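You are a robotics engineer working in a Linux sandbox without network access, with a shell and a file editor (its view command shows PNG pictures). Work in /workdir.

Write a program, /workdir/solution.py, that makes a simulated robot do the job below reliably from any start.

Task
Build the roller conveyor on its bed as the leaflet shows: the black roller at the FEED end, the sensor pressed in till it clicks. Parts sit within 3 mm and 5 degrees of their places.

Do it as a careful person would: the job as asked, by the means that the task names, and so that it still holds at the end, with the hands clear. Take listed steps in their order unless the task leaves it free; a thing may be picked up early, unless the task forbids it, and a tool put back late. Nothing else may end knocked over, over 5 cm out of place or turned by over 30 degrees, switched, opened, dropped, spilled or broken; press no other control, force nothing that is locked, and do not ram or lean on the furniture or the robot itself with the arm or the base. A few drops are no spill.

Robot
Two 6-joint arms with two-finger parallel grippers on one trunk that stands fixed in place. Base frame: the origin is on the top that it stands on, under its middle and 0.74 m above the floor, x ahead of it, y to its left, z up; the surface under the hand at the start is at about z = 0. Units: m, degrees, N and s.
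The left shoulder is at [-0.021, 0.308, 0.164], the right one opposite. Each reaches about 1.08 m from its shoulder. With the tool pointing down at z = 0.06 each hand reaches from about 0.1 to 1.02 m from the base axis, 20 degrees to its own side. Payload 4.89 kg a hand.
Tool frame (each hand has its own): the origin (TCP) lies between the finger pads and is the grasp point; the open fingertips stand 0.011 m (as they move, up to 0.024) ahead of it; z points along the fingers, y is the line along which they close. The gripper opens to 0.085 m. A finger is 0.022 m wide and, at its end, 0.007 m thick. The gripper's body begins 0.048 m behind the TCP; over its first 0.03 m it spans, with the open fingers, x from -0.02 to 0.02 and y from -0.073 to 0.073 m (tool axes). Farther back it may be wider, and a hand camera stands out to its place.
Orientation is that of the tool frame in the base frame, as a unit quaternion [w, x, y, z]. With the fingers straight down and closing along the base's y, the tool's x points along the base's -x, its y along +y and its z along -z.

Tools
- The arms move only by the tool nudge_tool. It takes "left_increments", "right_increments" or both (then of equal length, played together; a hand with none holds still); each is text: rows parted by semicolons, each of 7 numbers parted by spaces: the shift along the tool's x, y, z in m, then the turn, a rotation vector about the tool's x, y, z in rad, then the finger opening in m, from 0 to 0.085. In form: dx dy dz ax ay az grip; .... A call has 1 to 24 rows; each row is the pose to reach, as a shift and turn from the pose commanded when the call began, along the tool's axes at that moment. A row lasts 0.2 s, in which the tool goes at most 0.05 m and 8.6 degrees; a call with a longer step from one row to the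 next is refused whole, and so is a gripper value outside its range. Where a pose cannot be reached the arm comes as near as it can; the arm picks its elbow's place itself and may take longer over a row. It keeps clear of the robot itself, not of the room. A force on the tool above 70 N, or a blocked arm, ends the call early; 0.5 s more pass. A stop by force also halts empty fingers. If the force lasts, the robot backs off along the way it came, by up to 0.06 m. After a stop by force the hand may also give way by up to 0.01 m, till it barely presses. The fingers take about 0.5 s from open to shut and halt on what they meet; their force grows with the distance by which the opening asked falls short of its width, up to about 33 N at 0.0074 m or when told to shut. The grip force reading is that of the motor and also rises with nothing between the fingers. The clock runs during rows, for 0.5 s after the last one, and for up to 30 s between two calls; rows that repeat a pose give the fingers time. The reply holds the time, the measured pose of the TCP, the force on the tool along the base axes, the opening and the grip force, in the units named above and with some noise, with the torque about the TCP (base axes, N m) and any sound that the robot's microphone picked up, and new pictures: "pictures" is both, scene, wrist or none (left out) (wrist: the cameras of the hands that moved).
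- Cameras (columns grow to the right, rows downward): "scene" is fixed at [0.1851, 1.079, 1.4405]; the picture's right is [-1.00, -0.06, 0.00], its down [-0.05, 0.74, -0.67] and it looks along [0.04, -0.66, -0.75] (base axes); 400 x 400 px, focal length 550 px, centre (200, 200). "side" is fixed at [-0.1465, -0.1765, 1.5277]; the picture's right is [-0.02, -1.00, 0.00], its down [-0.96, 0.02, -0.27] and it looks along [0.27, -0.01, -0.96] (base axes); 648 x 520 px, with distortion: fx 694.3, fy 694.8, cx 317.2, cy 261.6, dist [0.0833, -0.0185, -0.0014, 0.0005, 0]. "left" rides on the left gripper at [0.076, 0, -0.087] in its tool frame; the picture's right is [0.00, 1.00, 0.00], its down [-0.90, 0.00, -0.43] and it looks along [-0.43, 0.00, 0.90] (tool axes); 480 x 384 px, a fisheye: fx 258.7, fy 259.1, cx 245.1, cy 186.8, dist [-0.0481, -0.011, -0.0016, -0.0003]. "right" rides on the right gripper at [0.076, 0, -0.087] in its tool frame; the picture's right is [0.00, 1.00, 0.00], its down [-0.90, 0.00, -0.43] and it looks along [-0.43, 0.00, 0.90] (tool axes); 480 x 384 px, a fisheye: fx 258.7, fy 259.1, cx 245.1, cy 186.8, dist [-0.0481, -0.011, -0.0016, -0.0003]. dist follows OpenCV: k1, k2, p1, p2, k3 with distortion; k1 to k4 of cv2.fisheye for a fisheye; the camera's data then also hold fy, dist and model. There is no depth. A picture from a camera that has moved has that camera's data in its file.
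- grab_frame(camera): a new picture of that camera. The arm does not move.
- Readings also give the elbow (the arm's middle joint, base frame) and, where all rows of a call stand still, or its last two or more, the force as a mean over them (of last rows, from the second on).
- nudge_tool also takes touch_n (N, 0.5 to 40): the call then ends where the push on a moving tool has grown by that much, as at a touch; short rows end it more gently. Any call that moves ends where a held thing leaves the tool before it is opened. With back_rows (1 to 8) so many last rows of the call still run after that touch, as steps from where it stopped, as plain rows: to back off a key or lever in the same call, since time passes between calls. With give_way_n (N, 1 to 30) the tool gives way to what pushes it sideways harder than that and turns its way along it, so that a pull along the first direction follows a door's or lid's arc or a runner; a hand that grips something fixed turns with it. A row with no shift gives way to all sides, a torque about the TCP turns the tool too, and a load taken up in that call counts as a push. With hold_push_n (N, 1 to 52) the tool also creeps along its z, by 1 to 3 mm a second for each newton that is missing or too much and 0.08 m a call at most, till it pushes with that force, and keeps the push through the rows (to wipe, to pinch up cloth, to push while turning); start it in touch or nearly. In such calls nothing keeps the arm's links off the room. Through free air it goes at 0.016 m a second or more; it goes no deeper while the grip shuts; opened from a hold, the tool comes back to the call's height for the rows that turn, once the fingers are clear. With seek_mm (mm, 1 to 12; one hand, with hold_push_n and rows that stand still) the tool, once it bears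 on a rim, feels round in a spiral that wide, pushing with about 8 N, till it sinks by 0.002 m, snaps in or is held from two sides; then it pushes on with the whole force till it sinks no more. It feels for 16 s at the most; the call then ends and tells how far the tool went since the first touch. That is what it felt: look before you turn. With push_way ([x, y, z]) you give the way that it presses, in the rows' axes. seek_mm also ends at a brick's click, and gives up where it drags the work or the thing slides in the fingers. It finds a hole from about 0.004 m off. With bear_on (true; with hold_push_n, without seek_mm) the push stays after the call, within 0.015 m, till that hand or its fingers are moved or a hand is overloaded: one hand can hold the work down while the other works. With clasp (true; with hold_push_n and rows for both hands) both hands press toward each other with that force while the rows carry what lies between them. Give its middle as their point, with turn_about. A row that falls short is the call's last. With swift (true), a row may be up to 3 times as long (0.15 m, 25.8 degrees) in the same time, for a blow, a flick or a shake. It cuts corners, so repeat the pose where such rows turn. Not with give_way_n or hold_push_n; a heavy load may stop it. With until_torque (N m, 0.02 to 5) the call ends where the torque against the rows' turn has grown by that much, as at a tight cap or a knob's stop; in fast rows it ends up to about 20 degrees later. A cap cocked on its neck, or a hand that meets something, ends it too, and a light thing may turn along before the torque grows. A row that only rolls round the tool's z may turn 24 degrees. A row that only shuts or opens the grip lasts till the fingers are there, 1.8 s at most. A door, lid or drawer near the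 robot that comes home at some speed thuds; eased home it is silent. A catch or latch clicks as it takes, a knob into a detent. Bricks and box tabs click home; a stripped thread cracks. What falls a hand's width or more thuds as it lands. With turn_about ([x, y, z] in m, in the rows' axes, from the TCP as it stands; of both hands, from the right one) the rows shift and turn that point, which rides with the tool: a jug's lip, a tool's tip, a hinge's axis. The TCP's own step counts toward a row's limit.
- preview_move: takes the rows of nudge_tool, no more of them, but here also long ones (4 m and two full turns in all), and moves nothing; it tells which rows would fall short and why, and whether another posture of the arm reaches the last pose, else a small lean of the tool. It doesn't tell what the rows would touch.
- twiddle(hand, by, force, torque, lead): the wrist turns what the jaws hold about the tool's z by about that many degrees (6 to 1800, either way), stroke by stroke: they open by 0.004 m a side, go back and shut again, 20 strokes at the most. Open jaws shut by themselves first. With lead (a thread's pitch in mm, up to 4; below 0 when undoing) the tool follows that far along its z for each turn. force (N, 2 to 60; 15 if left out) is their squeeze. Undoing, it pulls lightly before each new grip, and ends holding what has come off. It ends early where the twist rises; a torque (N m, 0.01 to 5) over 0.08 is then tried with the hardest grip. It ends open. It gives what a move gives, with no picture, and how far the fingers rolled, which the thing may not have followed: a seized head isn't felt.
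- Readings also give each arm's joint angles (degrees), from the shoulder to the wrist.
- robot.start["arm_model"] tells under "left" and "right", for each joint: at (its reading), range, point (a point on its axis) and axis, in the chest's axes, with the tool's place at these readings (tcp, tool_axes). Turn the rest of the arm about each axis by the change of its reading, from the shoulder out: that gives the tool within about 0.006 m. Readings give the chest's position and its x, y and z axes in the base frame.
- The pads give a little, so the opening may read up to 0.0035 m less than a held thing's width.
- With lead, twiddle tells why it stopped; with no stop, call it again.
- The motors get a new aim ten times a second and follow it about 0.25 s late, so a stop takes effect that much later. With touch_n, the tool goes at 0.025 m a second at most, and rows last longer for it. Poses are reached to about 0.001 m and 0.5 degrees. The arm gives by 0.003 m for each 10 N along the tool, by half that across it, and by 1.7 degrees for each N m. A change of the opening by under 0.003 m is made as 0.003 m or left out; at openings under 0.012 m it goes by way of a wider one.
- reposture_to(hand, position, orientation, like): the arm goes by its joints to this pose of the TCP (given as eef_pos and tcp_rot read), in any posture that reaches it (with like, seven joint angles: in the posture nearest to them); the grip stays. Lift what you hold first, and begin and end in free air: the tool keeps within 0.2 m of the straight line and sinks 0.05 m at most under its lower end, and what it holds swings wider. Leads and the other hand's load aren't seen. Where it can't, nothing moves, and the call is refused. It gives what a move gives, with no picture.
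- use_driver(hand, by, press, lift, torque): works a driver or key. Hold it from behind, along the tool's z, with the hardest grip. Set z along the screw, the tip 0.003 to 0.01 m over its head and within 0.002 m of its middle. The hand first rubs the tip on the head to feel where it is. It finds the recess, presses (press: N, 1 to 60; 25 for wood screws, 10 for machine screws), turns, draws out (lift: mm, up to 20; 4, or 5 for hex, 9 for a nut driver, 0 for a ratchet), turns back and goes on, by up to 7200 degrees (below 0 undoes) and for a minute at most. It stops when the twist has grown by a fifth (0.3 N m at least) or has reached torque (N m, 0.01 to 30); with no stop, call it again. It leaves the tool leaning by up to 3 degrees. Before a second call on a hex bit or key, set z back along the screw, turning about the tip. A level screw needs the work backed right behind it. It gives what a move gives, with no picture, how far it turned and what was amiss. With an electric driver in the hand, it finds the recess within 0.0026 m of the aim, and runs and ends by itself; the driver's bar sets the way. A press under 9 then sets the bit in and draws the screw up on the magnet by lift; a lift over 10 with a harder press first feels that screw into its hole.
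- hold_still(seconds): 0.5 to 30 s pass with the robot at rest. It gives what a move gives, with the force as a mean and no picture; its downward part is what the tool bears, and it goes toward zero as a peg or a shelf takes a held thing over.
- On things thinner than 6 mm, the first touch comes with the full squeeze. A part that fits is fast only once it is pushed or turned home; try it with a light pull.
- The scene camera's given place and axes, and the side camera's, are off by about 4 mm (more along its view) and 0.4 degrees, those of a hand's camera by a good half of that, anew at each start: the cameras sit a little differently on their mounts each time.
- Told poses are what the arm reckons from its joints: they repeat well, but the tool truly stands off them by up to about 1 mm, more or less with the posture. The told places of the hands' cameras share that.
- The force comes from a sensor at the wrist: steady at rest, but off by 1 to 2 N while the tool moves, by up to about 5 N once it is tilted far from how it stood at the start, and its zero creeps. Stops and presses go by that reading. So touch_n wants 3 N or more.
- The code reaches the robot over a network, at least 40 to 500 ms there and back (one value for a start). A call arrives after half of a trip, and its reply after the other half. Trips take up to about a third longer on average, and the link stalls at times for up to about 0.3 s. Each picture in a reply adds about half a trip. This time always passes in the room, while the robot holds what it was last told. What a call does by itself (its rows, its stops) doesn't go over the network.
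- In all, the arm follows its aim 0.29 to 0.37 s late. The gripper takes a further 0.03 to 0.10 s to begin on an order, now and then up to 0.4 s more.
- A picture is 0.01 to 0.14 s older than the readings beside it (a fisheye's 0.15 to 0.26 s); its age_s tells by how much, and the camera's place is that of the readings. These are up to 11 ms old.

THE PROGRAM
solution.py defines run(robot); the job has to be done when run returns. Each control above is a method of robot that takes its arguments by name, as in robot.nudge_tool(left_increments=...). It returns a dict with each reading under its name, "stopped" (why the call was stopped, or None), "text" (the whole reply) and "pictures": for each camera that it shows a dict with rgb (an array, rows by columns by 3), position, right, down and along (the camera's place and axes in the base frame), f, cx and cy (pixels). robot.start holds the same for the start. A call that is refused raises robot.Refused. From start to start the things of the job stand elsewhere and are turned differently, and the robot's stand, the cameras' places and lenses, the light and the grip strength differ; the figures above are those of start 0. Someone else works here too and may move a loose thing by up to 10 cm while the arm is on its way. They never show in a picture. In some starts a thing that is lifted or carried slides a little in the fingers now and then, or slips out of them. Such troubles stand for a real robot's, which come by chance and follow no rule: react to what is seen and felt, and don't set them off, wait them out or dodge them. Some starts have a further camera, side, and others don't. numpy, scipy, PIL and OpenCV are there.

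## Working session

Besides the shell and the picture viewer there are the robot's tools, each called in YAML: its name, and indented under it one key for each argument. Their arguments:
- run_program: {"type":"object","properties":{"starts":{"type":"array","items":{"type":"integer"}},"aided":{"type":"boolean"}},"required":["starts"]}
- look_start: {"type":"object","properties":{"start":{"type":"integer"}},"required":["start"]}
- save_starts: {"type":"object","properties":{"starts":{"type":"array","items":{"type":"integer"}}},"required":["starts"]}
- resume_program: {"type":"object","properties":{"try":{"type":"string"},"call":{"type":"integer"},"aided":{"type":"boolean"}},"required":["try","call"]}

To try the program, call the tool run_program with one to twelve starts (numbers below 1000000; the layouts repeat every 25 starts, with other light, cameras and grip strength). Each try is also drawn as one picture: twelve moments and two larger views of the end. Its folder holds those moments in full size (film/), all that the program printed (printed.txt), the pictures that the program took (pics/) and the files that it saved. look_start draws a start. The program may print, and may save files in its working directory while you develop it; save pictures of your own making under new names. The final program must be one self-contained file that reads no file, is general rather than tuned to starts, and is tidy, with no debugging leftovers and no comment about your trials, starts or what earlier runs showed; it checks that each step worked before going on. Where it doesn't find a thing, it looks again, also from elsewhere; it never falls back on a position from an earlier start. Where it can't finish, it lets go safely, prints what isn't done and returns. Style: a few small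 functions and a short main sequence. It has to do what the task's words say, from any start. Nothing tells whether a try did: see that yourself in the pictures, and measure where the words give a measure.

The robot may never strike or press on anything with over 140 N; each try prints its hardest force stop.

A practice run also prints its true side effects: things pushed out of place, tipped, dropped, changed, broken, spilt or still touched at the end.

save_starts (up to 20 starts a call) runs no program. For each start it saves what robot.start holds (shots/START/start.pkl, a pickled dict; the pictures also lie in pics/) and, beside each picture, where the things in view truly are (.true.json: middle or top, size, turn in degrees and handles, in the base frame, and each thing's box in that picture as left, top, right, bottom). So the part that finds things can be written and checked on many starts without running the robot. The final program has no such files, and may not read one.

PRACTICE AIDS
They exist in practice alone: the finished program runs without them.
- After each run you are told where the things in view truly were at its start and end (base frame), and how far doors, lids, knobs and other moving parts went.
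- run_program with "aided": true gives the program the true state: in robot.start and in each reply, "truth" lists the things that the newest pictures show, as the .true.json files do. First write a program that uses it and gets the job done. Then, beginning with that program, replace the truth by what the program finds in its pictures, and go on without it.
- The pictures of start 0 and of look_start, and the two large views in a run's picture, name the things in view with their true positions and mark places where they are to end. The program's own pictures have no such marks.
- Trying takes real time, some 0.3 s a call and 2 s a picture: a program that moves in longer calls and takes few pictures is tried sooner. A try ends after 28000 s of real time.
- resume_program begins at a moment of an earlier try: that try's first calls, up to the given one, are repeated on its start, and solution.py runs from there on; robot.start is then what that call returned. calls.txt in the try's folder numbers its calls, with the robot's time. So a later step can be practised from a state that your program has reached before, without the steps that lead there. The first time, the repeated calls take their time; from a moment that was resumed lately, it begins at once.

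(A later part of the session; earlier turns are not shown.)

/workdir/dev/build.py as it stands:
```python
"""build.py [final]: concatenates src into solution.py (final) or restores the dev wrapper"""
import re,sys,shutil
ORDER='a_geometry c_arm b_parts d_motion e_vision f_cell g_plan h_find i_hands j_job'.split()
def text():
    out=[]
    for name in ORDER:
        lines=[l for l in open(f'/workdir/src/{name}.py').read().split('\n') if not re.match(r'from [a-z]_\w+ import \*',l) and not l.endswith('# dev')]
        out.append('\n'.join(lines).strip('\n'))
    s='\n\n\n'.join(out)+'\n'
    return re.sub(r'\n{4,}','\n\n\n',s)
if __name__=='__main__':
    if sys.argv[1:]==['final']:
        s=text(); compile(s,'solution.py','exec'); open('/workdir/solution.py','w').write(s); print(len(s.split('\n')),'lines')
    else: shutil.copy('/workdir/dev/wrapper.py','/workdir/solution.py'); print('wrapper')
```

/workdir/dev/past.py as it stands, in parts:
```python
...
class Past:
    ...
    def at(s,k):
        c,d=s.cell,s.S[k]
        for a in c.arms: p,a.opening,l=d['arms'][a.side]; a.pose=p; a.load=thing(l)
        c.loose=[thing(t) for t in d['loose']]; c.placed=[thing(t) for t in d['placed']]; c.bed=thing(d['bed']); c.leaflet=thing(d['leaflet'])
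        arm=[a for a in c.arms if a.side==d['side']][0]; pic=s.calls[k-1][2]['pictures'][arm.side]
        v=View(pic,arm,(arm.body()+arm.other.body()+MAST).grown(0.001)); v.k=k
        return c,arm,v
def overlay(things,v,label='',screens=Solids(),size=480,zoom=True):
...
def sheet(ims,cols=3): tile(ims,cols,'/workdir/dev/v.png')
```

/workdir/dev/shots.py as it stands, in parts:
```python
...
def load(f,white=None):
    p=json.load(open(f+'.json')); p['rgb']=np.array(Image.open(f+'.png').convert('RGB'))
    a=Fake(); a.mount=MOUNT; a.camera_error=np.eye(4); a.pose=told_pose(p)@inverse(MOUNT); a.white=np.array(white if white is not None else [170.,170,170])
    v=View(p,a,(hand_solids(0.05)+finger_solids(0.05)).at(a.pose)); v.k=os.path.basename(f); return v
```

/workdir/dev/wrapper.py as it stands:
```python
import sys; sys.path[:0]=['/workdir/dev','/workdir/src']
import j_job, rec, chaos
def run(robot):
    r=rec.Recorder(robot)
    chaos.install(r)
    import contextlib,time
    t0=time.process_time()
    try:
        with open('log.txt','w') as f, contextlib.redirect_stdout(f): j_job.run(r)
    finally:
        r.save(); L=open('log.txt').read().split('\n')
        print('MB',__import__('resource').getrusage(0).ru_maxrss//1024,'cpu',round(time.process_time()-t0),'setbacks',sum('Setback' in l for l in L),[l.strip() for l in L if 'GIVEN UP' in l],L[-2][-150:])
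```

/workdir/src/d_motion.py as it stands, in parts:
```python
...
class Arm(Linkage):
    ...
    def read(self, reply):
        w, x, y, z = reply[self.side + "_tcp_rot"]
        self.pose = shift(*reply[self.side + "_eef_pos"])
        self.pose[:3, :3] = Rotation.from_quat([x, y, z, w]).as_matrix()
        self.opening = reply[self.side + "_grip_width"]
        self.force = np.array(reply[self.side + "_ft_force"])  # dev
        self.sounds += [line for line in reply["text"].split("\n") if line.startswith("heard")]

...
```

View /workdir/dev/v.png

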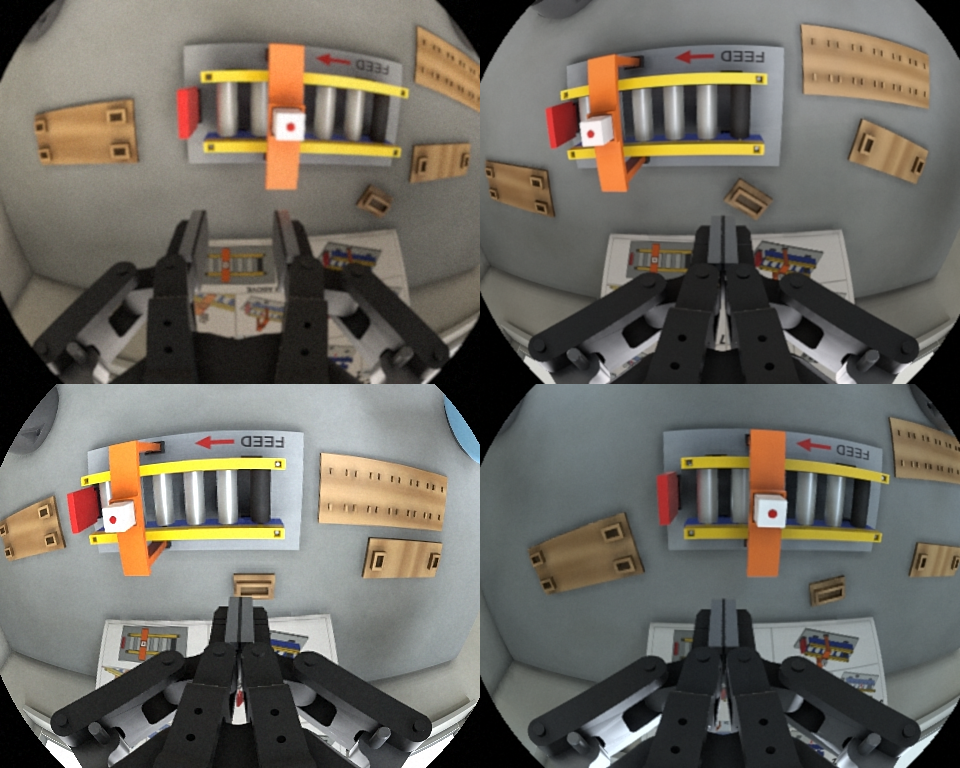

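run_program:
  starts: [713,714,715,716,717,719,721,722,723,724]

```text
start 713: the program ran to its end; ended at 866 s after 445 calls; force stops 0; side effects: none; picture: runs/038_start713/film.png
truly, at the start (base frame, m): side frame middle [0.413, -0.363, 0.039], turned -103.0 degrees; guide rail middle [0.293, -0.386, 0.008], turned 81.0 degrees; side frame middle [0.466, -0.375, 0.039], turned -103.0 degrees; guide rail middle [0.162, -0.249, 0.008], turned 89.0 degrees; drive roller middle [0.228, 0.255, 0.018], turned -74.0 degrees; roller middle [0.239, 0.216, 0.018], turned -74.0 degrees; roller middle [0.25, 0.178, 0.018], turned -74.0 degrees; roller middle [0.418, 0.49, 0.012], turned 56.0 degrees; roller middle [0.206, 0.332, 0.018], turned -74.0 degrees; roller middle [0.217, 0.293, 0.018], turned -74.0 degrees; sensor arch middle [0.563, 0.278, 0.058], turned 15.0 degrees; end stop middle [0.452, 0.091, 0.044], turned 30.0 degrees; counting sensor middle [0.444, 0.179, 0.012], turned -95.0 degrees; leaflet middle [0.635, -0.086, 0.133], turned -89.0 degrees; arch stand middle [0.41, 0.315, 0.009], turned 0.0 degrees; slotted block middle [0.452, 0.091, 0.009], turned 30.0 degrees
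truly, at the end (base frame, m): side frame middle [0.35, -0.05, 0.043], turned -90.0 degrees; guide rail middle [0.35, -0.05, 0.07], turned 90.0 degrees; side frame middle [0.27, -0.05, 0.043], turned -90.0 degrees; guide rail middle [0.27, -0.049, 0.07], turned 90.0 degrees; drive roller middle [0.309, 0.05, 0.051], turned -90.0 degrees; roller middle [0.31, -0.109, 0.051], turned -90.0 degrees; roller middle [0.309, 0.011, 0.051], turned -90.0 degrees; roller middle [0.309, -0.15, 0.051], turned 90.0 degrees; roller middle [0.309, -0.029, 0.051], turned 90.0 degrees; roller middle [0.31, -0.069, 0.051], turned -90.0 degrees; sensor arch middle [0.31, -0.09, 0.07], turned 90.0 degrees; end stop middle [0.31, -0.196, 0.048], turned 90.0 degrees; counting sensor middle [0.31, -0.09, 0.135], turned 90.0 degrees; frame rack middle [0.44, -0.369, 0.009], turned -103.0 degrees; arch stand middle [0.41, 0.315, 0.009], turned 0.0 degrees
The conveyor is built; the sensor has clicked.

start 714: the program ran to its end; ended at 808 s after 437 calls; force stops 0; side effects: none; picture: runs/038_start714/film.png
truly, at the start (base frame, m): side frame middle [0.369, -0.268, 0.039], turned -97.0 degrees; guide rail middle [0.194, -0.25, 0.008], turned 102.0 degrees; side frame middle [0.423, -0.275, 0.039], turned -97.0 degrees; guide rail middle [0.261, -0.288, 0.008], turned -95.0 degrees; drive roller middle [0.232, 0.345, 0.018], turned -76.0 degrees; roller middle [0.241, 0.306, 0.018], turned -76.0 degrees; roller middle [0.251, 0.267, 0.018], turned -76.0 degrees; roller middle [0.147, 0.531, 0.012], turned -114.0 degrees; roller middle [0.213, 0.422, 0.018], turned -76.0 degrees; roller middle [0.222, 0.383, 0.018], turned -76.0 degrees; sensor arch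 middle [0.406, 0.518, 0.058], turned 129.0 degrees; end stop middle [0.367, 0.275, 0.044], turned -17.0 degrees; counting sensor middle [0.439, 0.246, 0.012], turned -70.0 degrees; leaflet middle [0.615, 0.17, 0.133], turned -92.0 degrees; frame rack middle [0.396, -0.272, 0.009], turned -97.0 degrees; conveyor bed middle [0.31, 0.05, 0.012], turned -90.0 degrees
truly, at the end (base frame, m): side frame middle [0.35, 0.05, 0.043], turned -90.0 degrees; guide rail middle [0.35, 0.051, 0.07], turned 90.0 degrees; side frame middle [0.27, 0.05, 0.043], turned -90.0 degrees; guide rail middle [0.27, 0.051, 0.07], turned -90.0 degrees; drive roller middle [0.311, 0.15, 0.051], turned 90.0 degrees; roller middle [0.31, -0.01, 0.051], turned -90.0 degrees; roller middle [0.31, 0.111, 0.051], turned -90.0 degrees; roller middle [0.311, -0.049, 0.051], turned 90.0 degrees; roller middle [0.311, 0.03, 0.051], turned 90.0 degrees; roller middle [0.311, 0.071, 0.051], turned -90.0 degrees; sensor arch middle [0.31, 0.01, 0.07], turned 90.0 degrees; end stop middle [0.31, -0.096, 0.048], turned -89.0 degrees; counting sensor middle [0.31, 0.01, 0.135], turned -90.0 degrees; arch stand middle [0.412, 0.439, 0.009], turned 15.0 degrees; leaflet middle [0.615, 0.17, 0.133], turned -92.0 degrees; frame rack middle [0.396, -0.272, 0.009], turned -97.0 degrees
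The conveyor is built; the sensor has clicked.

start 715: the program ran to its end; ended at 903 s after 503 calls; force stops 0; side effects: none; picture: runs/038_start715/film.png
truly, at the start (base frame, m): side frame middle [0.377, -0.576, 0.039], turned -82.0 degrees; guide rail middle [0.121, -0.606, 0.008], turned -55.0 degrees; side frame middle [0.43, -0.569, 0.039], turned -82.0 degrees; guide rail middle [0.271, -0.556, 0.008], turned -78.0 degrees; drive roller middle [0.184, 0.049, 0.018], turned -84.0 degrees; roller middle [0.189, 0.009, 0.018], turned -84.0 degrees; roller middle [0.193, -0.031, 0.018], turned -84.0 degrees; roller middle [0.158, 0.256, 0.012], turned -64.0 degrees; roller middle [0.176, 0.128, 0.018], turned -84.0 degrees; roller middle [0.18, 0.088, 0.018], turned -84.0 degrees; sensor arch middle [0.557, -0.01, 0.058], turned 96.0 degrees; end stop middle [0.455, -0.187, 0.044], turned 22.0 degrees; counting sensor middle [0.395, -0.022, 0.012], turned 21.0 degrees; arch stand middle [0.41, 0.115, 0.009], turned 0.0 degrees; slotted block middle [0.455, -0.187, 0.009], turned 22.0 degrees; leaflet middle [0.613, -0.3, 0.133], turned -92.0 degrees
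truly, at the end (base frame, m): side frame middle [0.35, -0.25, 0.043], turned 90.0 degrees; guide rail middle [0.27, -0.249, 0.07], turned 90.0 degrees; side frame middle [0.27, -0.25, 0.043], turned 90.0 degrees; guide rail middle [0.35, -0.249, 0.07], turned 90.0 degrees; drive roller middle [0.31, -0.15, 0.051], turned 90.0 degrees; roller middle [0.311, -0.309, 0.051], turned -90.0 degrees; roller middle [0.31, -0.269, 0.051], turned -90.0 degrees; roller middle [0.31, -0.349, 0.051], turned -90.0 degrees; roller middle [0.31, -0.189, 0.051], turned -90.0 degrees; roller middle [0.31, -0.229, 0.051], turned -90.0 degrees; sensor arch middle [0.31, -0.29, 0.07], turned 90.0 degrees; end stop middle [0.31, -0.396, 0.048], turned 90.0 degrees; counting sensor middle [0.31, -0.29, 0.135], turned 91.0 degrees; leaflet middle [0.613, -0.3, 0.133], turned -92.0 degrees
Setback: the silver roller slipped out of the fingers.
Setback: the guide rail is no longer where it was seen.
The conveyor is built; the sensor has clicked.

start 716: the program ran to its end; ended at 1004 s after 572 calls; force stops 0; side effects: none; picture: runs/038_start716/film.png
truly, at the start (base frame, m): side frame middle [0.417, -0.317, 0.039], turned -68.0 degrees; guide rail middle [0.064, -0.196, 0.008], turned 65.0 degrees; side frame middle [0.467, -0.297, 0.039], turned -68.0 degrees; guide rail middle [0.26, -0.299, 0.008], turned -76.0 degrees; drive roller middle [0.217, 0.392, 0.018], turned -107.0 degrees; roller middle [0.205, 0.354, 0.018], turned -107.0 degrees; roller middle [0.169, 0.245, 0.012], turned -108.0 degrees; roller middle [0.262, 0.546, 0.016], turned -16.0 degrees; roller middle [0.24, 0.468, 0.018], turned -107.0 degrees; roller middle [0.229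, 0.43, 0.018], turned -107.0 degrees; sensor arch middle [0.386, 0.561, 0.062], turned -24.0 degrees; end stop middle [0.455, 0.116, 0.044], turned -16.0 degrees; counting sensor middle [0.446, 0.212, 0.012], turned -172.0 degrees; leaflet middle [0.603, 0.114, 0.133], turned -91.0 degrees; frame rack middle [0.442, -0.307, 0.009], turned -68.0 degrees; slotted block middle [0.455, 0.116, 0.009], turned -16.0 degrees
truly, at the end (base frame, m): side frame middle [0.35, 0.05, 0.043], turned 90.0 degrees; guide rail middle [0.351, 0.051, 0.07], turned 90.0 degrees; side frame middle [0.27, 0.05, 0.043], turned 90.0 degrees; guide rail middle [0.27, 0.051, 0.07], turned -90.0 degrees; drive roller middle [0.31, 0.15, 0.051], turned 90.0 degrees; roller middle [0.312, 0.07, 0.051], turned 90.0 degrees; roller middle [0.31, -0.049, 0.051], turned -90.0 degrees; roller middle [0.31, -0.009, 0.051], turned -90.0 degrees; roller middle [0.31, 0.031, 0.051], turned -90.0 degrees; roller middle [0.31, 0.11, 0.051], turned -90.0 degrees; sensor arch middle [0.31, 0.01, 0.07], turned -90.0 degrees; end stop middle [0.31, -0.096, 0.048], turned -90.0 degrees; counting sensor middle [0.31, 0.01, 0.135], turned -90.0 degrees; arch stand middle [0.4, 0.454, 0.009], turned 2.0 degrees; frame rack middle [0.442, -0.307, 0.009], turned -68.0 degrees
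Setback: no silver roller can be taken to its seat.
The conveyor is built; the sensor has clicked.

start 717: the program ran to its end; ended at 766 s after 432 calls; force stops 0; side effects: none; picture: runs/038_start717/film.png
truly, at the start (base frame, m): side frame middle [0.39, -0.297, 0.039], turned -79.0 degrees; guide rail middle [0.151, -0.238, 0.008], turned 137.0 degrees; side frame middle [0.442, -0.287, 0.039], turned -79.0 degrees; guide rail middle [0.292, -0.283, 0.008], turned -100.0 degrees; drive roller middle [0.233, 0.387, 0.018], turned -89.0 degrees; roller middle [0.234, 0.347, 0.018], turned -89.0 degrees; roller middle [0.234, 0.307, 0.018], turned -89.0 degrees; roller middle [0.323, 0.561, 0.012], turned -45.0 degrees; roller middle [0.232, 0.467, 0.018], turned -89.0 degrees; roller middle [0.232, 0.427, 0.018], turned -89.0 degrees; sensor arch middle [0.584, 0.365, 0.058], turned 82.0 degrees; end stop middle [0.445, 0.13, 0.044], turned 2.0 degrees; counting sensor middle [0.471, 0.274, 0.012], turned 134.0 degrees; leaflet middle [0.604, 0.024, 0.133], turned -91.0 degrees; slotted block middle [0.445, 0.13, 0.009], turned 2.0 degrees; conveyor bed middle [0.31, 0.05, 0.012], turned -90.0 degrees
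truly, at the end (base frame, m): side frame middle [0.27, 0.05, 0.043], turned 90.0 degrees; guide rail middle [0.351, 0.051, 0.07], turned 90.0 degrees; side frame middle [0.35, 0.05, 0.043], turned 90.0 degrees; guide rail middle [0.27, 0.05, 0.07], turned -90.0 degrees; drive roller middle [0.309, 0.15, 0.051], turned 91.0 degrees; roller middle [0.312, -0.01, 0.051], turned 91.0 degrees; roller middle [0.311, 0.07, 0.051], turned -89.0 degrees; roller middle [0.31, -0.05, 0.051], turned -89.0 degrees; roller middle [0.31, 0.11, 0.051], turned -89.0 degrees; roller middle [0.311, 0.03, 0.051], turned 91.0 degrees; sensor arch middle [0.31, 0.01, 0.07], turned 90.0 degrees; end stop middle [0.31, -0.096, 0.048], turned 91.0 degrees; counting sensor middle [0.31, 0.01, 0.135], turned -91.0 degrees; arch stand middle [0.41, 0.415, 0.009], turned 0.0 degrees; frame rack middle [0.416, -0.292, 0.009], turned -79.0 degrees
The conveyor is built; the sensor has clicked.

start 719: the program ran to its end; ended at 952 s after 466 calls; force stops 0; side effects: none; picture: runs/038_start719/film.png
truly, at the start (base frame, m): side frame middle [0.338, -0.222, 0.039], turned -92.0 degrees; guide rail middle [0.026, -0.216, 0.008], turned 122.0 degrees; side frame middle [0.392, -0.224, 0.039], turned -92.0 degrees; guide rail middle [0.188, -0.202, 0.008], turned -115.0 degrees; drive roller middle [0.23, 0.391, 0.018], turned -88.0 degrees; roller middle [0.232, 0.351, 0.018], turned -88.0 degrees; roller middle [0.233, 0.311, 0.018], turned -88.0 degrees; roller middle [0.181, 0.61, 0.012], turned -134.0 degrees; roller middle [0.227, 0.471, 0.018], turned -88.0 degrees; roller middle [0.229, 0.431, 0.018], turned -88.0 degrees; sensor arch middle [0.41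, 0.581, 0.062], turned -62.0 degrees; end stop middle [0.391, 0.206, 0.044], turned 1.0 degrees; counting sensor middle [0.345, 0.307, 0.012], turned -127.0 degrees; leaflet middle [0.566, -0.012, 0.133], turned -94.0 degrees; slotted block middle [0.391, 0.206, 0.009], turned 1.0 degrees; conveyor bed middle [0.26, 0.1, 0.012], turned -90.0 degrees
truly, at the end (base frame, m): side frame middle [0.22, 0.1, 0.043], turned -90.0 degrees; guide rail middle [0.22, 0.101, 0.07], turned 90.0 degrees; side frame middle [0.3, 0.1, 0.043], turned -90.0 degrees; guide rail middle [0.3, 0.101, 0.07], turned -90.0 degrees; drive roller middle [0.262, 0.2, 0.051], turned 90.0 degrees; roller middle [0.261, 0.081, 0.051], turned 90.0 degrees; roller middle [0.261, 0.16, 0.051], turned -90.0 degrees; roller middle [0.261, 0.0, 0.051], turned 90.0 degrees; roller middle [0.261, 0.041, 0.051], turned -90.0 degrees; roller middle [0.262, 0.121, 0.051], turned 90.0 degrees; sensor arch middle [0.26, 0.06, 0.07], turned -90.0 degrees; end stop middle [0.26, -0.046, 0.048], turned 90.0 degrees; counting sensor middle [0.26, 0.06, 0.135], turned -90.0 degrees; arch stand middle [0.371, 0.501, 0.009], turned -15.0 degrees
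The conveyor is built; the sensor has clicked.

start 721: the program ran to its end; ended at 911 s after 449 calls; force stops 0; side effects: none; picture: runs/038_start721/film.png
truly, at the start (base frame, m): side frame middle [0.354, -0.267, 0.039], turned -90.0 degrees; guide rail middle [-0.018, -0.178, 0.008], turned -63.0 degrees; side frame middle [0.408, -0.267, 0.039], turned -90.0 degrees; guide rail middle [0.094, -0.213, 0.008], turned 81.0 degrees; drive roller middle [0.216, 0.357, 0.018], turned -92.0 degrees; roller middle [0.215, 0.317, 0.018], turned -92.0 degrees; roller middle [0.214, 0.277, 0.018], turned -92.0 degrees; roller middle [0.073, 0.558, 0.012], turned -133.0 degrees; roller middle [0.219, 0.437, 0.018], turned -92.0 degrees; roller middle [0.218, 0.397, 0.018], turned -92.0 degrees; sensor arch middle [0.427, 0.365, 0.058], turned -28.0 degrees; end stop middle [0.413, 0.119, 0.044], turned -10.0 degrees; counting sensor middle [0.409, 0.213, 0.012], turned 47.0 degrees; leaflet middle [0.559, 0.004, 0.133], turned -89.0 degrees; slotted block middle [0.413, 0.119, 0.009], turned -10.0 degrees; frame rack middle [0.381, -0.267, 0.009], turned -90.0 degrees
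truly, at the end (base frame, m): side frame middle [0.22, 0.05, 0.043], turned -90.0 degrees; guide rail middle [0.3, 0.051, 0.07], turned -90.0 degrees; side frame middle [0.3, 0.05, 0.043], turned -90.0 degrees; guide rail middle [0.221, 0.051, 0.07], turned 90.0 degrees; drive roller middle [0.261, 0.151, 0.051], turned 90.0 degrees; roller middle [0.261, 0.071, 0.051], turned -90.0 degrees; roller middle [0.26, 0.11, 0.051], turned -90.0 degrees; roller middle [0.26, -0.049, 0.051], turned -90.0 degrees; roller middle [0.261, 0.031, 0.051], turned -90.0 degrees; roller middle [0.26, -0.009, 0.051], turned 90.0 degrees; sensor arch middle [0.26, 0.01, 0.07], turned -90.0 degrees; end stop middle [0.26, -0.096, 0.048], turned -90.0 degrees; counting sensor middle [0.26, 0.01, 0.135], turned -90.0 degrees; arch stand middle [0.404, 0.414, 0.009], turned 21.0 degrees; frame rack middle [0.381, -0.267, 0.009], turned -90.0 degrees
The conveyor is built; the sensor has clicked.

start 722: the program ran to its end; ended at 782 s after 435 calls; force stops 0; side effects: none; picture: runs/038_start722/film.png
truly, at the start (base frame, m): side frame middle [0.402, -0.296, 0.039], turned -102.0 degrees; guide rail middle [0.135, -0.2, 0.008], turned -90.0 degrees; side frame middle [0.455, -0.307, 0.039], turned -102.0 degrees; guide rail middle [0.229, -0.251, 0.008], turned -65.0 degrees; drive roller middle [0.242, 0.345, 0.018], turned -86.0 degrees; roller middle [0.245, 0.305, 0.018], turned -86.0 degrees; roller middle [0.248, 0.265, 0.018], turned -86.0 degrees; roller middle [0.235, 0.592, 0.012], turned -87.0 degrees; roller middle [0.237, 0.425, 0.018], turned -86.0 degrees; roller middle [0.24, 0.385, 0.018], turned -86.0 degrees; sensor arch middle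 [0.551, 0.373, 0.058], turned -159.0 degrees; end stop middle [0.463, 0.101, 0.044], turned -17.0 degrees; counting sensor middle [0.427, 0.226, 0.012], turned 26.0 degrees; leaflet middle [0.624, 0.02, 0.133], turned -92.0 degrees; frame rack middle [0.428, -0.301, 0.009], turned -102.0 degrees; slotted block middle [0.463, 0.101, 0.009], turned -17.0 degrees
truly, at the end (base frame, m): side frame middle [0.35, 0.05, 0.043], turned -90.0 degrees; guide rail middle [0.27, 0.051, 0.07], turned -90.0 degrees; side frame middle [0.27, 0.05, 0.043], turned -90.0 degrees; guide rail middle [0.35, 0.051, 0.07], turned -90.0 degrees; drive roller middle [0.309, 0.15, 0.051], turned 90.0 degrees; roller middle [0.309, -0.009, 0.051], turned -90.0 degrees; roller middle [0.31, 0.071, 0.051], turned -90.0 degrees; roller middle [0.31, -0.049, 0.051], turned -90.0 degrees; roller middle [0.31, 0.111, 0.051], turned 90.0 degrees; roller middle [0.311, 0.031, 0.051], turned 90.0 degrees; sensor arch middle [0.31, 0.01, 0.07], turned -90.0 degrees; end stop middle [0.31, -0.096, 0.048], turned -90.0 degrees; counting sensor middle [0.31, 0.01, 0.135], turned -89.0 degrees; arch stand middle [0.41, 0.415, 0.009], turned 0.0 degrees; frame rack middle [0.428, -0.301, 0.009], turned -102.0 degrees
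The conveyor is built; the sensor has clicked.

start 723: the program ran to its end; ended at 918 s after 457 calls; force stops 0; side effects: none; picture: runs/038_start723/film.png
truly, at the start (base frame, m): side frame middle [0.423, -0.498, 0.039], turned -94.0 degrees; guide rail middle [0.221, -0.542, 0.008], turned 180.0 degrees; side frame middle [0.477, -0.502, 0.039], turned -94.0 degrees; guide rail middle [0.079, -0.173, 0.008], turned 126.0 degrees; drive roller middle [0.243, 0.157, 0.018], turned -99.0 degrees; roller middle [0.237, 0.117, 0.018], turned -99.0 degrees; roller middle [0.23, 0.078, 0.018], turned -99.0 degrees; roller middle [0.262, 0.275, 0.018], turned -99.0 degrees; roller middle [0.256, 0.236, 0.018], turned -99.0 degrees; roller middle [0.249, 0.196, 0.018], turned -99.0 degrees; sensor arch middle [0.387, 0.314, 0.058], turned -23.0 degrees; end stop middle [0.446, -0.053, 0.044], turned 4.0 degrees; counting sensor middle [0.46, 0.035, 0.012], turned 118.0 degrees; leaflet middle [0.629, -0.189, 0.133], turned -89.0 degrees; slotted block middle [0.446, -0.053, 0.009], turned 4.0 degrees; arch stand middle [0.41, 0.215, 0.009], turned 0.0 degrees
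truly, at the end (base frame, m): side frame middle [0.27, -0.15, 0.043], turned 90.0 degrees; guide rail middle [0.27, -0.149, 0.07], turned -90.0 degrees; side frame middle [0.35, -0.15, 0.043], turned 90.0 degrees; guide rail middle [0.35, -0.149, 0.07], turned 90.0 degrees; drive roller middle [0.31, -0.05, 0.051], turned -90.0 degrees; roller middle [0.31, -0.249, 0.051], turned -90.0 degrees; roller middle [0.31, -0.209, 0.051], turned -90.0 degrees; roller middle [0.31, -0.089, 0.051], turned -90.0 degrees; roller middle [0.31, -0.129, 0.051], turned -90.0 degrees; roller middle [0.31, -0.169, 0.051], turned -90.0 degrees; sensor arch middle [0.31, -0.19, 0.07], turned -90.0 degrees; end stop middle [0.31, -0.296, 0.048], turned -90.0 degrees; counting sensor middle [0.31, -0.19, 0.135], turned 90.0 degrees; frame rack middle [0.45, -0.5, 0.009], turned -94.0 degrees; leaflet middle [0.629, -0.189, 0.133], turned -89.0 degrees
The conveyor is built; the sensor has clicked.

start 724: the program ran to its end; ended at 4174 s after 2410 calls; force stops 0; side effects: none; picture: runs/038_start724/film.png
truly, at the start (base frame, m): side frame middle [0.388, -0.315, 0.039], turned -95.0 degrees; guide rail middle [0.061, -0.239, 0.008], turned 133.0 degrees; side frame middle [0.441, -0.319, 0.039], turned -95.0 degrees; guide rail middle [0.212, -0.254, 0.008], turned -102.0 degrees; drive roller middle [0.275, 0.356, 0.018], turned -90.0 degrees; roller middle [0.275, 0.316, 0.018], turned -90.0 degrees; roller middle [0.279, 0.229, 0.012], turned -98.0 degrees; roller middle [0.274, 0.582, 0.012], turned -153.0 degrees; roller middle [0.275, 0.436, 0.018], turned -90.0 degrees; roller middle [0.275, 0.396, 0.018], turned -90.0 degrees; sensor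 arch middle [0.461, 0.451, 0.062], turned -109.0 degrees; end stop middle [0.477, 0.114, 0.044], turned 13.0 degrees; counting sensor middle [0.426, 0.263, 0.012], turned -80.0 degrees; leaflet middle [0.63, 0.036, 0.133], turned -88.0 degrees; slotted block middle [0.477, 0.114, 0.009], turned 13.0 degrees; frame rack middle [0.415, -0.317, 0.009], turned -95.0 degrees
truly, at the end (base frame, m): side frame middle [0.35, 0.05, 0.043], turned 90.0 degrees; guide rail middle [0.35, 0.051, 0.07], turned 90.0 degrees; side frame middle [0.27, 0.05, 0.043], turned 90.0 degrees; guide rail middle [0.27, 0.051, 0.07], turned -90.0 degrees; drive roller middle [0.309, 0.151, 0.051], turned 90.0 degrees; roller middle [0.31, 0.111, 0.051], turned 90.0 degrees; roller middle [0.31, -0.05, 0.051], turned -90.0 degrees; roller middle [0.31, -0.01, 0.051], turned 90.0 degrees; roller middle [0.309, 0.071, 0.051], turned -90.0 degrees; roller middle [0.31, 0.031, 0.051], turned 90.0 degrees; sensor arch middle [0.31, 0.01, 0.07], turned -90.0 degrees; end stop middle [0.31, -0.096, 0.048], turned 90.0 degrees; counting sensor middle [0.31, 0.011, 0.138], turned -90.0 degrees; arch stand middle [0.388, 0.463, 0.009], turned 0.0 degrees; frame rack middle [0.415, -0.317, 0.009], turned -95.0 degrees
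Setback: the sensor is not in its seat.
Setback: no sensor can be taken to its seat.
Setback: no sensor can be taken to its seat.
Setback: no sensor can be taken to its seat.
Setback: no sensor can be taken to its seat.
Setback: no sensor can be taken to its seat.
Setback: no sensor can be taken to its seat.
Setback: no sensor can be taken to its seat.
Setback: no sensor can be taken to its seat.
Setback: no sensor can be taken to its seat.
Setback: no sensor can be taken to its seat.
Setback: no sensor can be taken to its seat.
Setback: no sensor can be taken to its seat.
Setback: no sensor can be taken to its seat.
Setback: no sensor can be taken to its seat.
Setback: no sensor can be taken to its seat.
Stopped: no sensor can be taken to its seat. Not done: the sensor, the sensor's click, the last look.
```

```bash
cd /workdir; python dev/build.py
```

```text
wrapper
```

run_program:
  starts: [724,716,708]

```text
start 724: the program ran to its end; ended at 855 s after 456 calls; force stops 0; side effects: none; picture: runs/039_start724/film.png
truly, at the start (base frame, m): side frame middle [0.388, -0.315, 0.039], turned -95.0 degrees; guide rail middle [0.061, -0.239, 0.008], turned 133.0 degrees; side frame middle [0.441, -0.319, 0.039], turned -95.0 degrees; guide rail middle [0.212, -0.254, 0.008], turned -102.0 degrees; drive roller middle [0.275, 0.356, 0.018], turned -90.0 degrees; roller middle [0.275, 0.316, 0.018], turned -90.0 degrees; roller middle [0.279, 0.229, 0.012], turned -98.0 degrees; roller middle [0.274, 0.582, 0.012], turned -153.0 degrees; roller middle [0.275, 0.436, 0.018], turned -90.0 degrees; roller middle [0.275, 0.396, 0.018], turned -90.0 degrees; sensor arch middle [0.461, 0.451, 0.062], turned -109.0 degrees; end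 stop middle [0.477, 0.114, 0.044], turned 13.0 degrees; counting sensor middle [0.426, 0.263, 0.012], turned -80.0 degrees; leaflet middle [0.63, 0.036, 0.133], turned -88.0 degrees; slotted block middle [0.477, 0.114, 0.009], turned 13.0 degrees; frame rack middle [0.415, -0.317, 0.009], turned -95.0 degrees
truly, at the end (base frame, m): side frame middle [0.35, 0.05, 0.043], turned 90.0 degrees; guide rail middle [0.27, 0.051, 0.07], turned 90.0 degrees; side frame middle [0.27, 0.05, 0.043], turned 90.0 degrees; guide rail middle [0.351, 0.051, 0.07], turned -90.0 degrees; drive roller middle [0.309, 0.151, 0.051], turned 90.0 degrees; roller middle [0.31, 0.071, 0.051], turned 90.0 degrees; roller middle [0.31, -0.009, 0.051], turned -90.0 degrees; roller middle [0.311, -0.05, 0.051], turned 90.0 degrees; roller middle [0.31, 0.111, 0.051], turned -90.0 degrees; roller middle [0.31, 0.03, 0.051], turned 90.0 degrees; sensor arch middle [0.31, 0.01, 0.07], turned -90.0 degrees; end stop middle [0.31, -0.096, 0.048], turned 90.0 degrees; counting sensor middle [0.31, 0.01, 0.135], turned -89.0 degrees; frame rack middle [0.415, -0.317, 0.009], turned -95.0 degrees; arch stand middle [0.388, 0.463, 0.009], turned 0.0 degrees
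MB 397 cpu 50 setbacks 0 [] The conveyor is built; the sensor has clicked.

start 716: the program ran to its end; ended at 602 s after 233 calls; force stops 0; side effects: none; picture: runs/039_start716/film.png
truly, at the start (base frame, m): side frame middle [0.417, -0.317, 0.039], turned -68.0 degrees; guide rail middle [0.064, -0.196, 0.008], turned 65.0 degrees; side frame middle [0.467, -0.297, 0.039], turned -68.0 degrees; guide rail middle [0.26, -0.299, 0.008], turned -76.0 degrees; drive roller middle [0.217, 0.392, 0.018], turned -107.0 degrees; roller middle [0.205, 0.354, 0.018], turned -107.0 degrees; roller middle [0.169, 0.245, 0.012], turned -108.0 degrees; roller middle [0.262, 0.546, 0.016], turned -16.0 degrees; roller middle [0.24, 0.468, 0.018], turned -107.0 degrees; roller middle [0.229, 0.43, 0.018], turned -107.0 degrees; sensor arch middle [0.386, 0.561, 0.062], turned -24.0 degrees; end stop middle [0.455, 0.116, 0.044], turned -16.0 degrees; counting sensor middle [0.446, 0.212, 0.012], turned -172.0 degrees; leaflet middle [0.603, 0.114, 0.133], turned -91.0 degrees; frame rack middle [0.442, -0.307, 0.009], turned -68.0 degrees; slotted block middle [0.455, 0.116, 0.009], turned -16.0 degrees
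truly, at the end (base frame, m): side frame middle [0.35, 0.05, 0.043], turned 90.0 degrees; guide rail middle [0.064, -0.196, 0.008], turned 65.0 degrees; side frame middle [0.317, 0.015, 0.027], turned -88.0 degrees; guide rail middle [0.26, -0.299, 0.008], turned -76.0 degrees; drive roller middle [0.217, 0.392, 0.018], turned -107.0 degrees; roller middle [0.205, 0.354, 0.018], turned -107.0 degrees; roller middle [0.169, 0.245, 0.012], turned -108.0 degrees; roller middle [0.262, 0.546, 0.016], turned -16.0 degrees; roller middle [0.24, 0.468, 0.018], turned -107.0 degrees; roller middle [0.229, 0.43, 0.018], turned -107.0 degrees; sensor arch middle [0.386, 0.561, 0.062], turned -24.0 degrees; end stop middle [0.455, 0.116, 0.044], turned -16.0 degrees; counting sensor middle [0.446, 0.212, 0.012], turned -172.0 degrees; arch stand middle [0.4, 0.454, 0.009], turned 2.0 degrees; frame rack middle [0.442, -0.307, 0.009], turned -68.0 degrees
MB 329 cpu 290 setbacks 16 [] r, the silver roller, the silver roller, the guide rail, the guide rail, the end stop, the sensor arch, the sensor, the sensor's click, the last look.

start 708: the program ran to its end; ended at 1077 s after 508 calls; force stops 0; side effects: none; picture: runs/039_start708/film.png
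truly, at the start (base frame, m): side frame middle [0.383, -0.233, 0.039], turned -78.0 degrees; guide rail middle [0.183, -0.293, 0.008], turned 112.0 degrees; side frame middle [0.436, -0.221, 0.039], turned -78.0 degrees; guide rail middle [0.283, -0.262, 0.008], turned -87.0 degrees; drive roller middle [0.2, 0.395, 0.018], turned -82.0 degrees; roller middle [0.206, 0.356, 0.018], turned -82.0 degrees; roller middle [0.212, 0.316, 0.018], turned -82.0 degrees; roller middle [0.182, 0.514, 0.018], turned -82.0 degrees; roller middle [0.188, 0.474, 0.018], turned -82.0 degrees; roller middle [0.194, 0.435, 0.018], turned -82.0 degrees; sensor arch middle [0.305, 0.656, 0.058], turned -114.0 degrees; end stop middle [0.471, 0.194, 0.044], turned 14.0 degrees; counting sensor middle [0.496, 0.312, 0.012], turned 104.0 degrees; frame rack middle [0.41, -0.227, 0.009], turned -78.0 degrees; leaflet middle [0.629, 0.1, 0.133], turned -90.0 degrees
truly, at the end (base frame, m): side frame middle [0.27, 0.1, 0.043], turned 90.0 degrees; guide rail middle [0.35, 0.101, 0.07], turned -90.0 degrees; side frame middle [0.35, 0.1, 0.043], turned 90.0 degrees; guide rail middle [0.27, 0.1, 0.07], turned -90.0 degrees; drive roller middle [0.309, 0.2, 0.051], turned -90.0 degrees; roller middle [0.31, 0.04, 0.051], turned -89.0 degrees; roller middle [0.31, 0.16, 0.051], turned -89.0 degrees; roller middle [0.31, 0.08, 0.051], turned -90.0 degrees; roller middle [0.31, 0.12, 0.051], turned 91.0 degrees; roller middle [0.31, 0.0, 0.051], turned 91.0 degrees; sensor arch middle [0.31, 0.06, 0.07], turned 90.0 degrees; end stop middle [0.31, -0.046, 0.048], turned 90.0 degrees; counting sensor middle [0.31, 0.06, 0.135], turned -91.0 degrees; arch stand middle [0.41, 0.465, 0.009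], turned 0.0 degrees
MB 404 cpu 108 setbacks 2 [] The conveyor is built; the sensor has clicked.
```

```bash
cd /workdir; python - <<'E'
import glob,json,numpy as np,cv2,re
L=open('runs/038_start724/calls.txt').read().split('\n')
print(L[:3]); 
fs=sorted(glob.glob('runs/038_start724/pics/*.json'),key=lambda f:int(re.findall(r'(\d+)_',f.split('/')[-1])[0]))
print(len(fs)); print(open(fs[100]).read()[:700])
for f in fs[108:135]:
    d=json.load(open(f)); print(f.split('/')[-1],np.round(d['position'],3),np.round(d['along'],2))
E
```

```text
['1 2.2 s nudge_tool', '2 4.8 s nudge_tool', '3 5.1 s preview_move']
644
{"position": [0.2278, 0.0115, 0.2676], "right": [-0.0, 1.0, 0.0004], "down": [0.8814, -0.0001, 0.4723], "along": [0.4723, 0.0004, -0.8814], "f": 258.7, "cx": 245.1, "cy": 186.8, "fy": 259.1, "dist": [-0.0481, -0.011, -0.0016, -0.0003], "model": "fisheye", "age_s": 0.16}
523_left.json [0.264 0.008 0.383] [ 0.43  0.   -0.9 ]
527_left.json [0.165 0.009 0.341] [ 0.77 -0.   -0.63]
530_left.json [0.263 0.011 0.341] [ 0.43  0.   -0.9 ]
533_left.json [ 0.412 -0.035  0.314] [-0.45  0.44 -0.78]
536_left.json [ 0.309 -0.035  0.523] [ 0.    0.43 -0.9 ]
539_left.json [ 0.164 -0.134  0.467] [ 0.54  0.55 -0.63]
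542_left.json [0.564 0.107 0.242] [-0.3  0.3 -0.9]
545_left.json [0.441 0.049 0.203] [ 0.54  0.55 -0.63]
548_left.json [0.5   0.108 0.424] [ 0.3   0.31 -0.9 ]
551_left.json [0.531 0.23  0.415] [-0.    0.09 -1.  ]
554_left.json [0.375 0.06  0.285] [ 0.07  0.07 -1.  ]
557_left.json [ 0.403 -0.112  0.249] [-0.01  0.62 -0.78]
561_left.json [0.341 0.114 0.305] [ 0.3   0.31 -0.9 ]
564_left.json [ 0.372 -0.023  0.257] [ 0.    0.77 -0.64]
569_right.json [ 0.098 -0.026  0.33 ] [ 0.43 -0.   -0.9 ]
572_right.json [0.016 0.102 0.28 ] [ 0.54 -0.54 -0.64]
575_right.json [ 0.536 -0.042  0.352] [-0.3  -0.31 -0.9 ]
578_right.json [0.503 0.114 0.3  ] [ 0.   -0.77 -0.64]
581_right.json [ 0.344 -0.232  0.385] [-0.   -0.43 -0.9 ]
584_right.json [ 0.344 -0.369  0.378] [ 0.   -0.09 -1.  ]
589_left.json [0.076 0.221 0.326] [ 0.43  0.   -0.9 ]
593_left.json [0.076 0.058 0.282] [ 0.43  0.45 -0.78]
596_left.json [0.484 0.195 0.318] [ 0.31  0.31 -0.9 ]
599_left.json [0.515 0.054 0.269] [ 0.    0.77 -0.64]
604_right.json [ 0.066 -0.186  0.323] [ 0.3 -0.3 -0.9]
608_right.json [ 0.098 -0.04   0.273] [ 0.01 -0.77 -0.63]
611_right.json [ 0.601 -0.256  0.32 ] [-0.3  -0.3  -0.91]
```

```bash
cd /workdir; sed -n 10,60p runs/039_start716/log.txt | grep -v "route: " | cut -c1-180 | head -50
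```

```text
      #74    in hand [-0.0, -0.0, 0.1, 0.0, 0.0, 0.1] support 0.95 evidence 315 views 1
    bed [0.3, 0.1, 0.0, -0.0, 0.0, 0.0] 0.72
    lowered [-0.1  0.1  0.8] [-0.6  0.2  0.7]
      #81    bed [-0.2, -0.0, 0.0, -0.0, -0.0, -0.1] 0.77
    placed side frame [-0.1, 0.0, 0.8, 0.0, -0.1, -0.0] 1.1 support 0.97
  STEP DONE side frame calls 26 drops 0
side frame
      #84      #87    look side frame [ 0.467 -0.297  0.042] 0.19 2 [([0.467, -0.297, 0.042], 0.83)]
    lookalikes [-0.0, -0.0, 0.0, -0.0, 0.0, 0.0] 0.83 0.84 False
  right lean 1 0.032 0.032 0.3 [-0.     0.     0.037]
      #91    hover [-0.1, 0.0, 0.3, 0.1, 0.1, -0.0] support 0.93
    confirm side frame support 0.93 share 0.99
    grip 0.0101 [-0.4, 0.2, -0.4, 0.0, -0.0, 0.3] [ 0.  -0.5  0.8]
      #96    in hand [0.1, -0.1, -0.7, -0.0, 0.3, -0.1] support 0.93 evidence 304 views 1
    STOP right stopped in row 7 (right hand): the held thing left the tool; the commanded pose is now the measured one [ 0.4661 -0.2759  0.1826] 0.0
Setback: the side frame slipped out of the fingers.
      #103      #106    look side frame [ 0.466 -0.276  0.032] 0.19 2 [([0.431, -0.311, 0.023], 0.79)]
      #109      #112    look side frame [ 0.431 -0.311  0.023] 0.19 2 [([0.431, -0.311, 0.023], 0.79)]
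    lookalikes [0.1, 0.0, -0.0, 0.0, 0.0, -0.0] 0.79 0.79 False
  handover [ 0.36 -0.3   0.11] [-0.04   0.     0.055]
  right lean 2 0.058 0.058 0.3 [0.06  0.02  0.032]
      #116    hover [-0.3, 0.0, 0.0, -0.2, 0.0, 0.1] support 0.78
    confirm side frame support 0.78 share 0.96
    grip 0.036 [0.1, 0.0, -0.5, 0.0, 0.1, 0.1] [-0.6 -0.4  0.3]
      #121    in hand [-0.1, 0.0, -1.4, 0.0, 0.2, -0.0] support 0.83 evidence 409 views 1
      #124    in hand [-0.2, -0.1, 0.3, 0.0, 0.0, 0.1] support 0.83 evidence 322 views 1
      #129    hover [0.1, -2.1, 0.1, -0.1, -0.1, -0.0] support 0.94
    confirm side frame support 0.94 share 0.93
    grip 0.0104 [0.5, 0.3, -0.4, -0.2, 0.1, 0.3] [0.8 2.2 3. ]
      #137    in hand [0.0, -0.1, -0.3, -0.0, -0.0, -0.0] support 0.92 evidence 260 views 1
    STOP left stopped in row 16 (left hand): the held thing left the tool; the commanded pose is now the measured one [0.2692 0.0895 0.1223] 0.0
Setback: the side frame slipped out of the fingers.
      #144      #147    look side frame [0.269 0.049 0.042] 0.19 2 [([0.32, 0.016, 0.027], 0.82)]
      #150      #153    look side frame [0.32  0.016 0.027] 0.19 2 [([0.319, 0.015, 0.028], 0.78)]
    lookalikes [-0.1, -0.5, 0.0, -0.7, -0.0, 0.1] 0.78 0.78 False
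Setback: no side frame can be taken to its seat.
      #156      #159    look side frame [0.319 0.015 0.028] 0.19 2 [([0.319, 0.016, 0.028], 0.77)]
    lookalikes [-0.1, 0.2, -0.0, 0.3, 0.0, 0.0] 0.77 0.78 False
Setback: no side frame can be taken to its seat.
      #162      #165    look side frame [0.319 0.016 0.028] 0.19 2 [([0.319, 0.016, 0.028], 0.78)]
    lookalikes [0.0, -1.3, 0.2, -1.6, -0.1, -0.1] 0.78 0.78 False
Setback: no side frame can be taken to its seat.
      #168      #171    look side frame [0.319 0.016 0.028] 0.19 2 [([0.319, 0.016, 0.029], 0.78)]
    lookalikes [0.0, -0.6, -0.0, -0.7, 0.0, -0.1] 0.78 0.77 False
Setback: no side frame can be taken to its seat.
      #174      #177    look side frame [0.319 0.016 0.028] 0.19 2 [([0.32, 0.016, 0.028], 0.78)]
    lookalikes [-0.1, 0.1, -0.0, 0.5, 0.0, -0.0] 0.78 0.78 False
Setback: no side frame can be taken to its seat.
      #180      #183    look side frame [0.32  0.015 0.028] 0.19 2 [([0.319, 0.016, 0.028], 0.77)]
    lookalikes [0.0, 0.1, -0.0, 0.3, 0.0, 0.1] 0.77 0.78 False
```

```bash
cd /workdir; python - <<'E'
import glob,cv2,numpy as np,re
fs=sorted(glob.glob('runs/038_start724/pics/*.png'),key=lambda f:int(re.findall(r'(\d+)_',f.split('/')[-1])[0]))
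ims=[]
for f in fs[105:114]:
    im=cv2.resize(cv2.imread(f),(400,320)); cv2.putText(im,f.split('/')[-1],(4,16),0,0.5,(0,255,255),1); ims.append(im)
cv2.imwrite('dev/v2.png',np.vstack([np.hstack(ims[k:k+3]) for k in (0,3,6)]))
E
cd dev; cat > t74.py <<'E'
from past import *
P=Past('039_start716'); ims=[]
for k in (150,153):
    c,a,v=P.at(k); ims.append(overlay([c.loose[0]],v,size=480))
sheet(ims,2)
E
python t74.py
```

```text
(no output)
```

View /workdir/dev/v2.png

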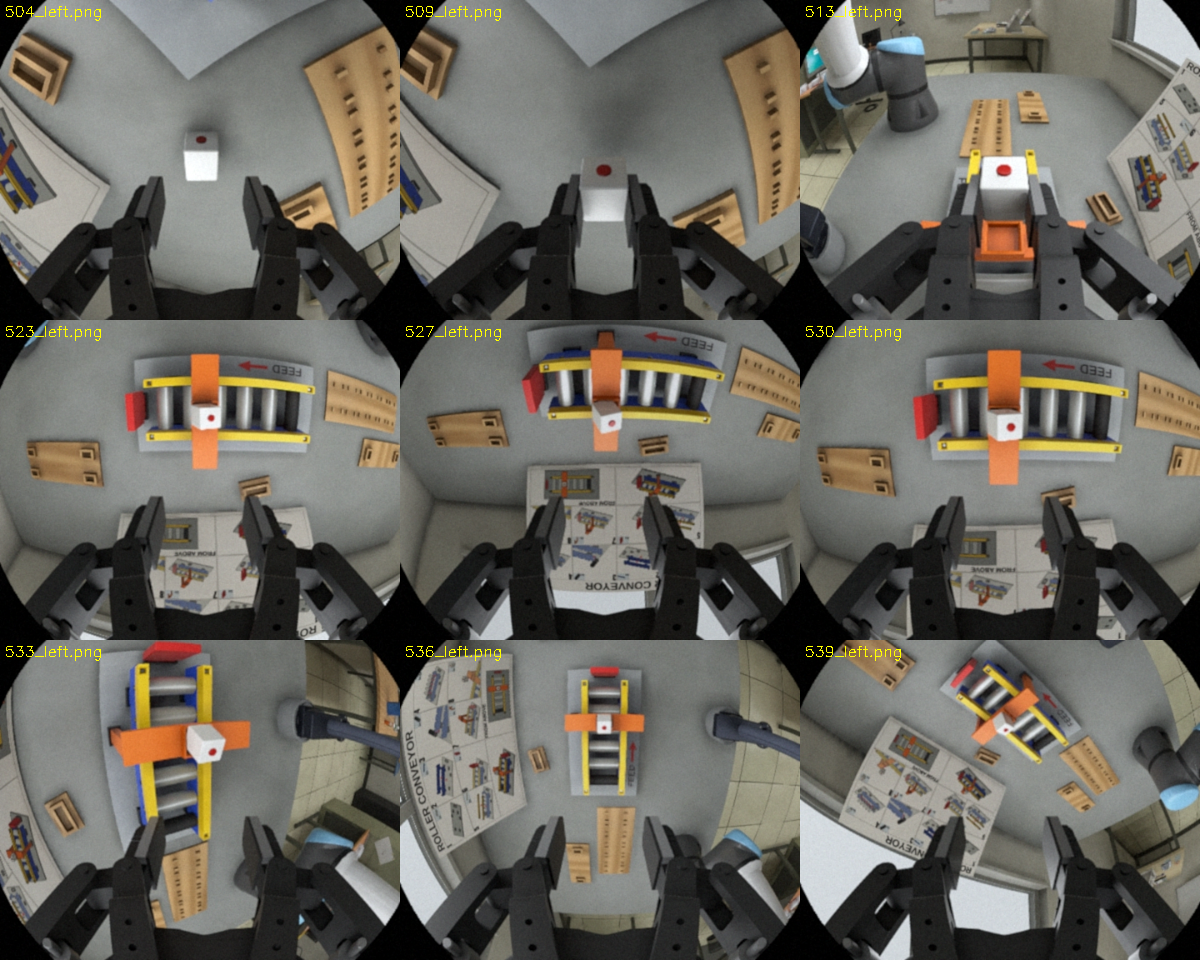

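View /workdir/dev/v.png

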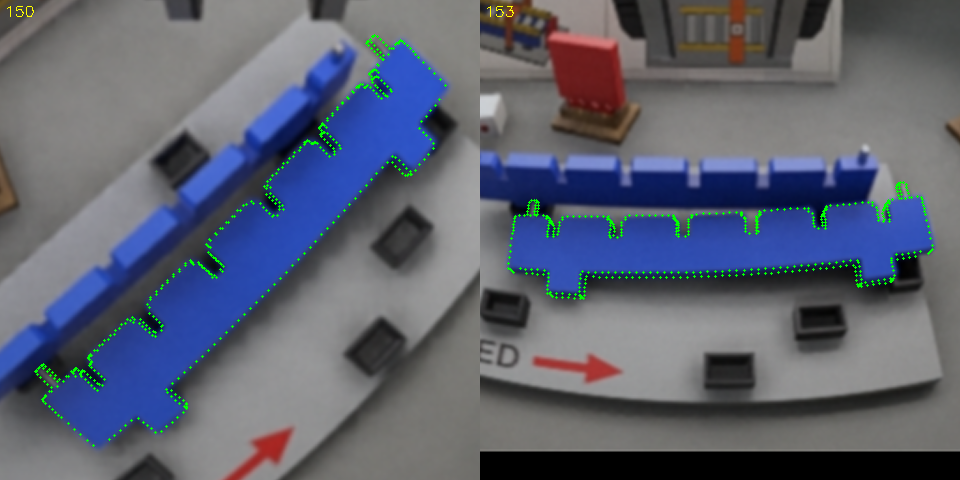

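```bash
cd /workdir; grep -c "" /dev/null; echo natural:; cat runs/02[89]_*/log.txt runs/03[3469]_*/log.txt runs/03[78]_*/printed.txt 2>/dev/null | grep "^Setback" | sort | uniq -c | sort -rn | head -24; ls -d runs/02[89]_* runs/03[346789]_* | wc -l; grep -l "GIVEN UP" runs/*/log.txt | tr '\n' ' '; echo; grep -h "GIVEN UP" runs/*/log.txt | awk '{print $4,$5}' | sort | uniq -c; cat dev/chaos.json; echo; grep -h "lowered" runs/03[3469]_*/log.txt | tr -d '[]' | awk '{z=$4; b=(z<1?"<1":z<2?"<2":z<3?"<3":z<5?"<5":z<9?"<9":"more"); n[b]++} END{for(k in n) print k,n[k]}'
```

```text
0
natural:
     16 Setback: no sensor can be taken to its seat.
     14 Setback: no side frame can be taken to its seat.
     10 Setback: the silver roller slipped out of the fingers.
      7 Setback: the sensor is no longer where it was seen.
      6 Setback: the silver roller does not go into its seat.
      6 Setback: the guide rail is no longer where it was seen.
      5 Setback: the silver roller is no longer where it was seen.
      4 Setback: the side frame slipped out of the fingers.
      3 Setback: the guide rail is not in its seat.
      3 Setback: the fingers did not get hold of the guide rail.
      2 Setback: the sensor slipped out of the fingers.
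      2 Setback: the sensor had to be set aside first.
      2 Setback: the guide rail slipped out of the fingers.
      2 Setback: the fingers did not get hold of the black roller.
      2 Setback: the end stop slipped out of the fingers.
      2 Setback: no guide rail can be taken to its seat.
      1 Setback: the side frame does not go into its seat.
      1 Setback: the sensor is not in its seat.
      1 Setback: the sensor arch does not go into its seat.
      1 Setback: the fingers did not get hold of the silver roller.
      1 Setback: the black roller slipped out of the fingers.
      1 Setback: no silver roller can be taken to its seat.
62
runs/025_start10/log.txt runs/028_start212/log.txt runs/034_start509/log.txt 
      1 guide rail
      1 sensor 1499
      1 sensor 595
      4 silver roller
{"seed":0,"max":1,"budget":200,"p":{"*":0.8}}

<9 12
more 45
<1 141
<2 72
<3 23
<5 8
```

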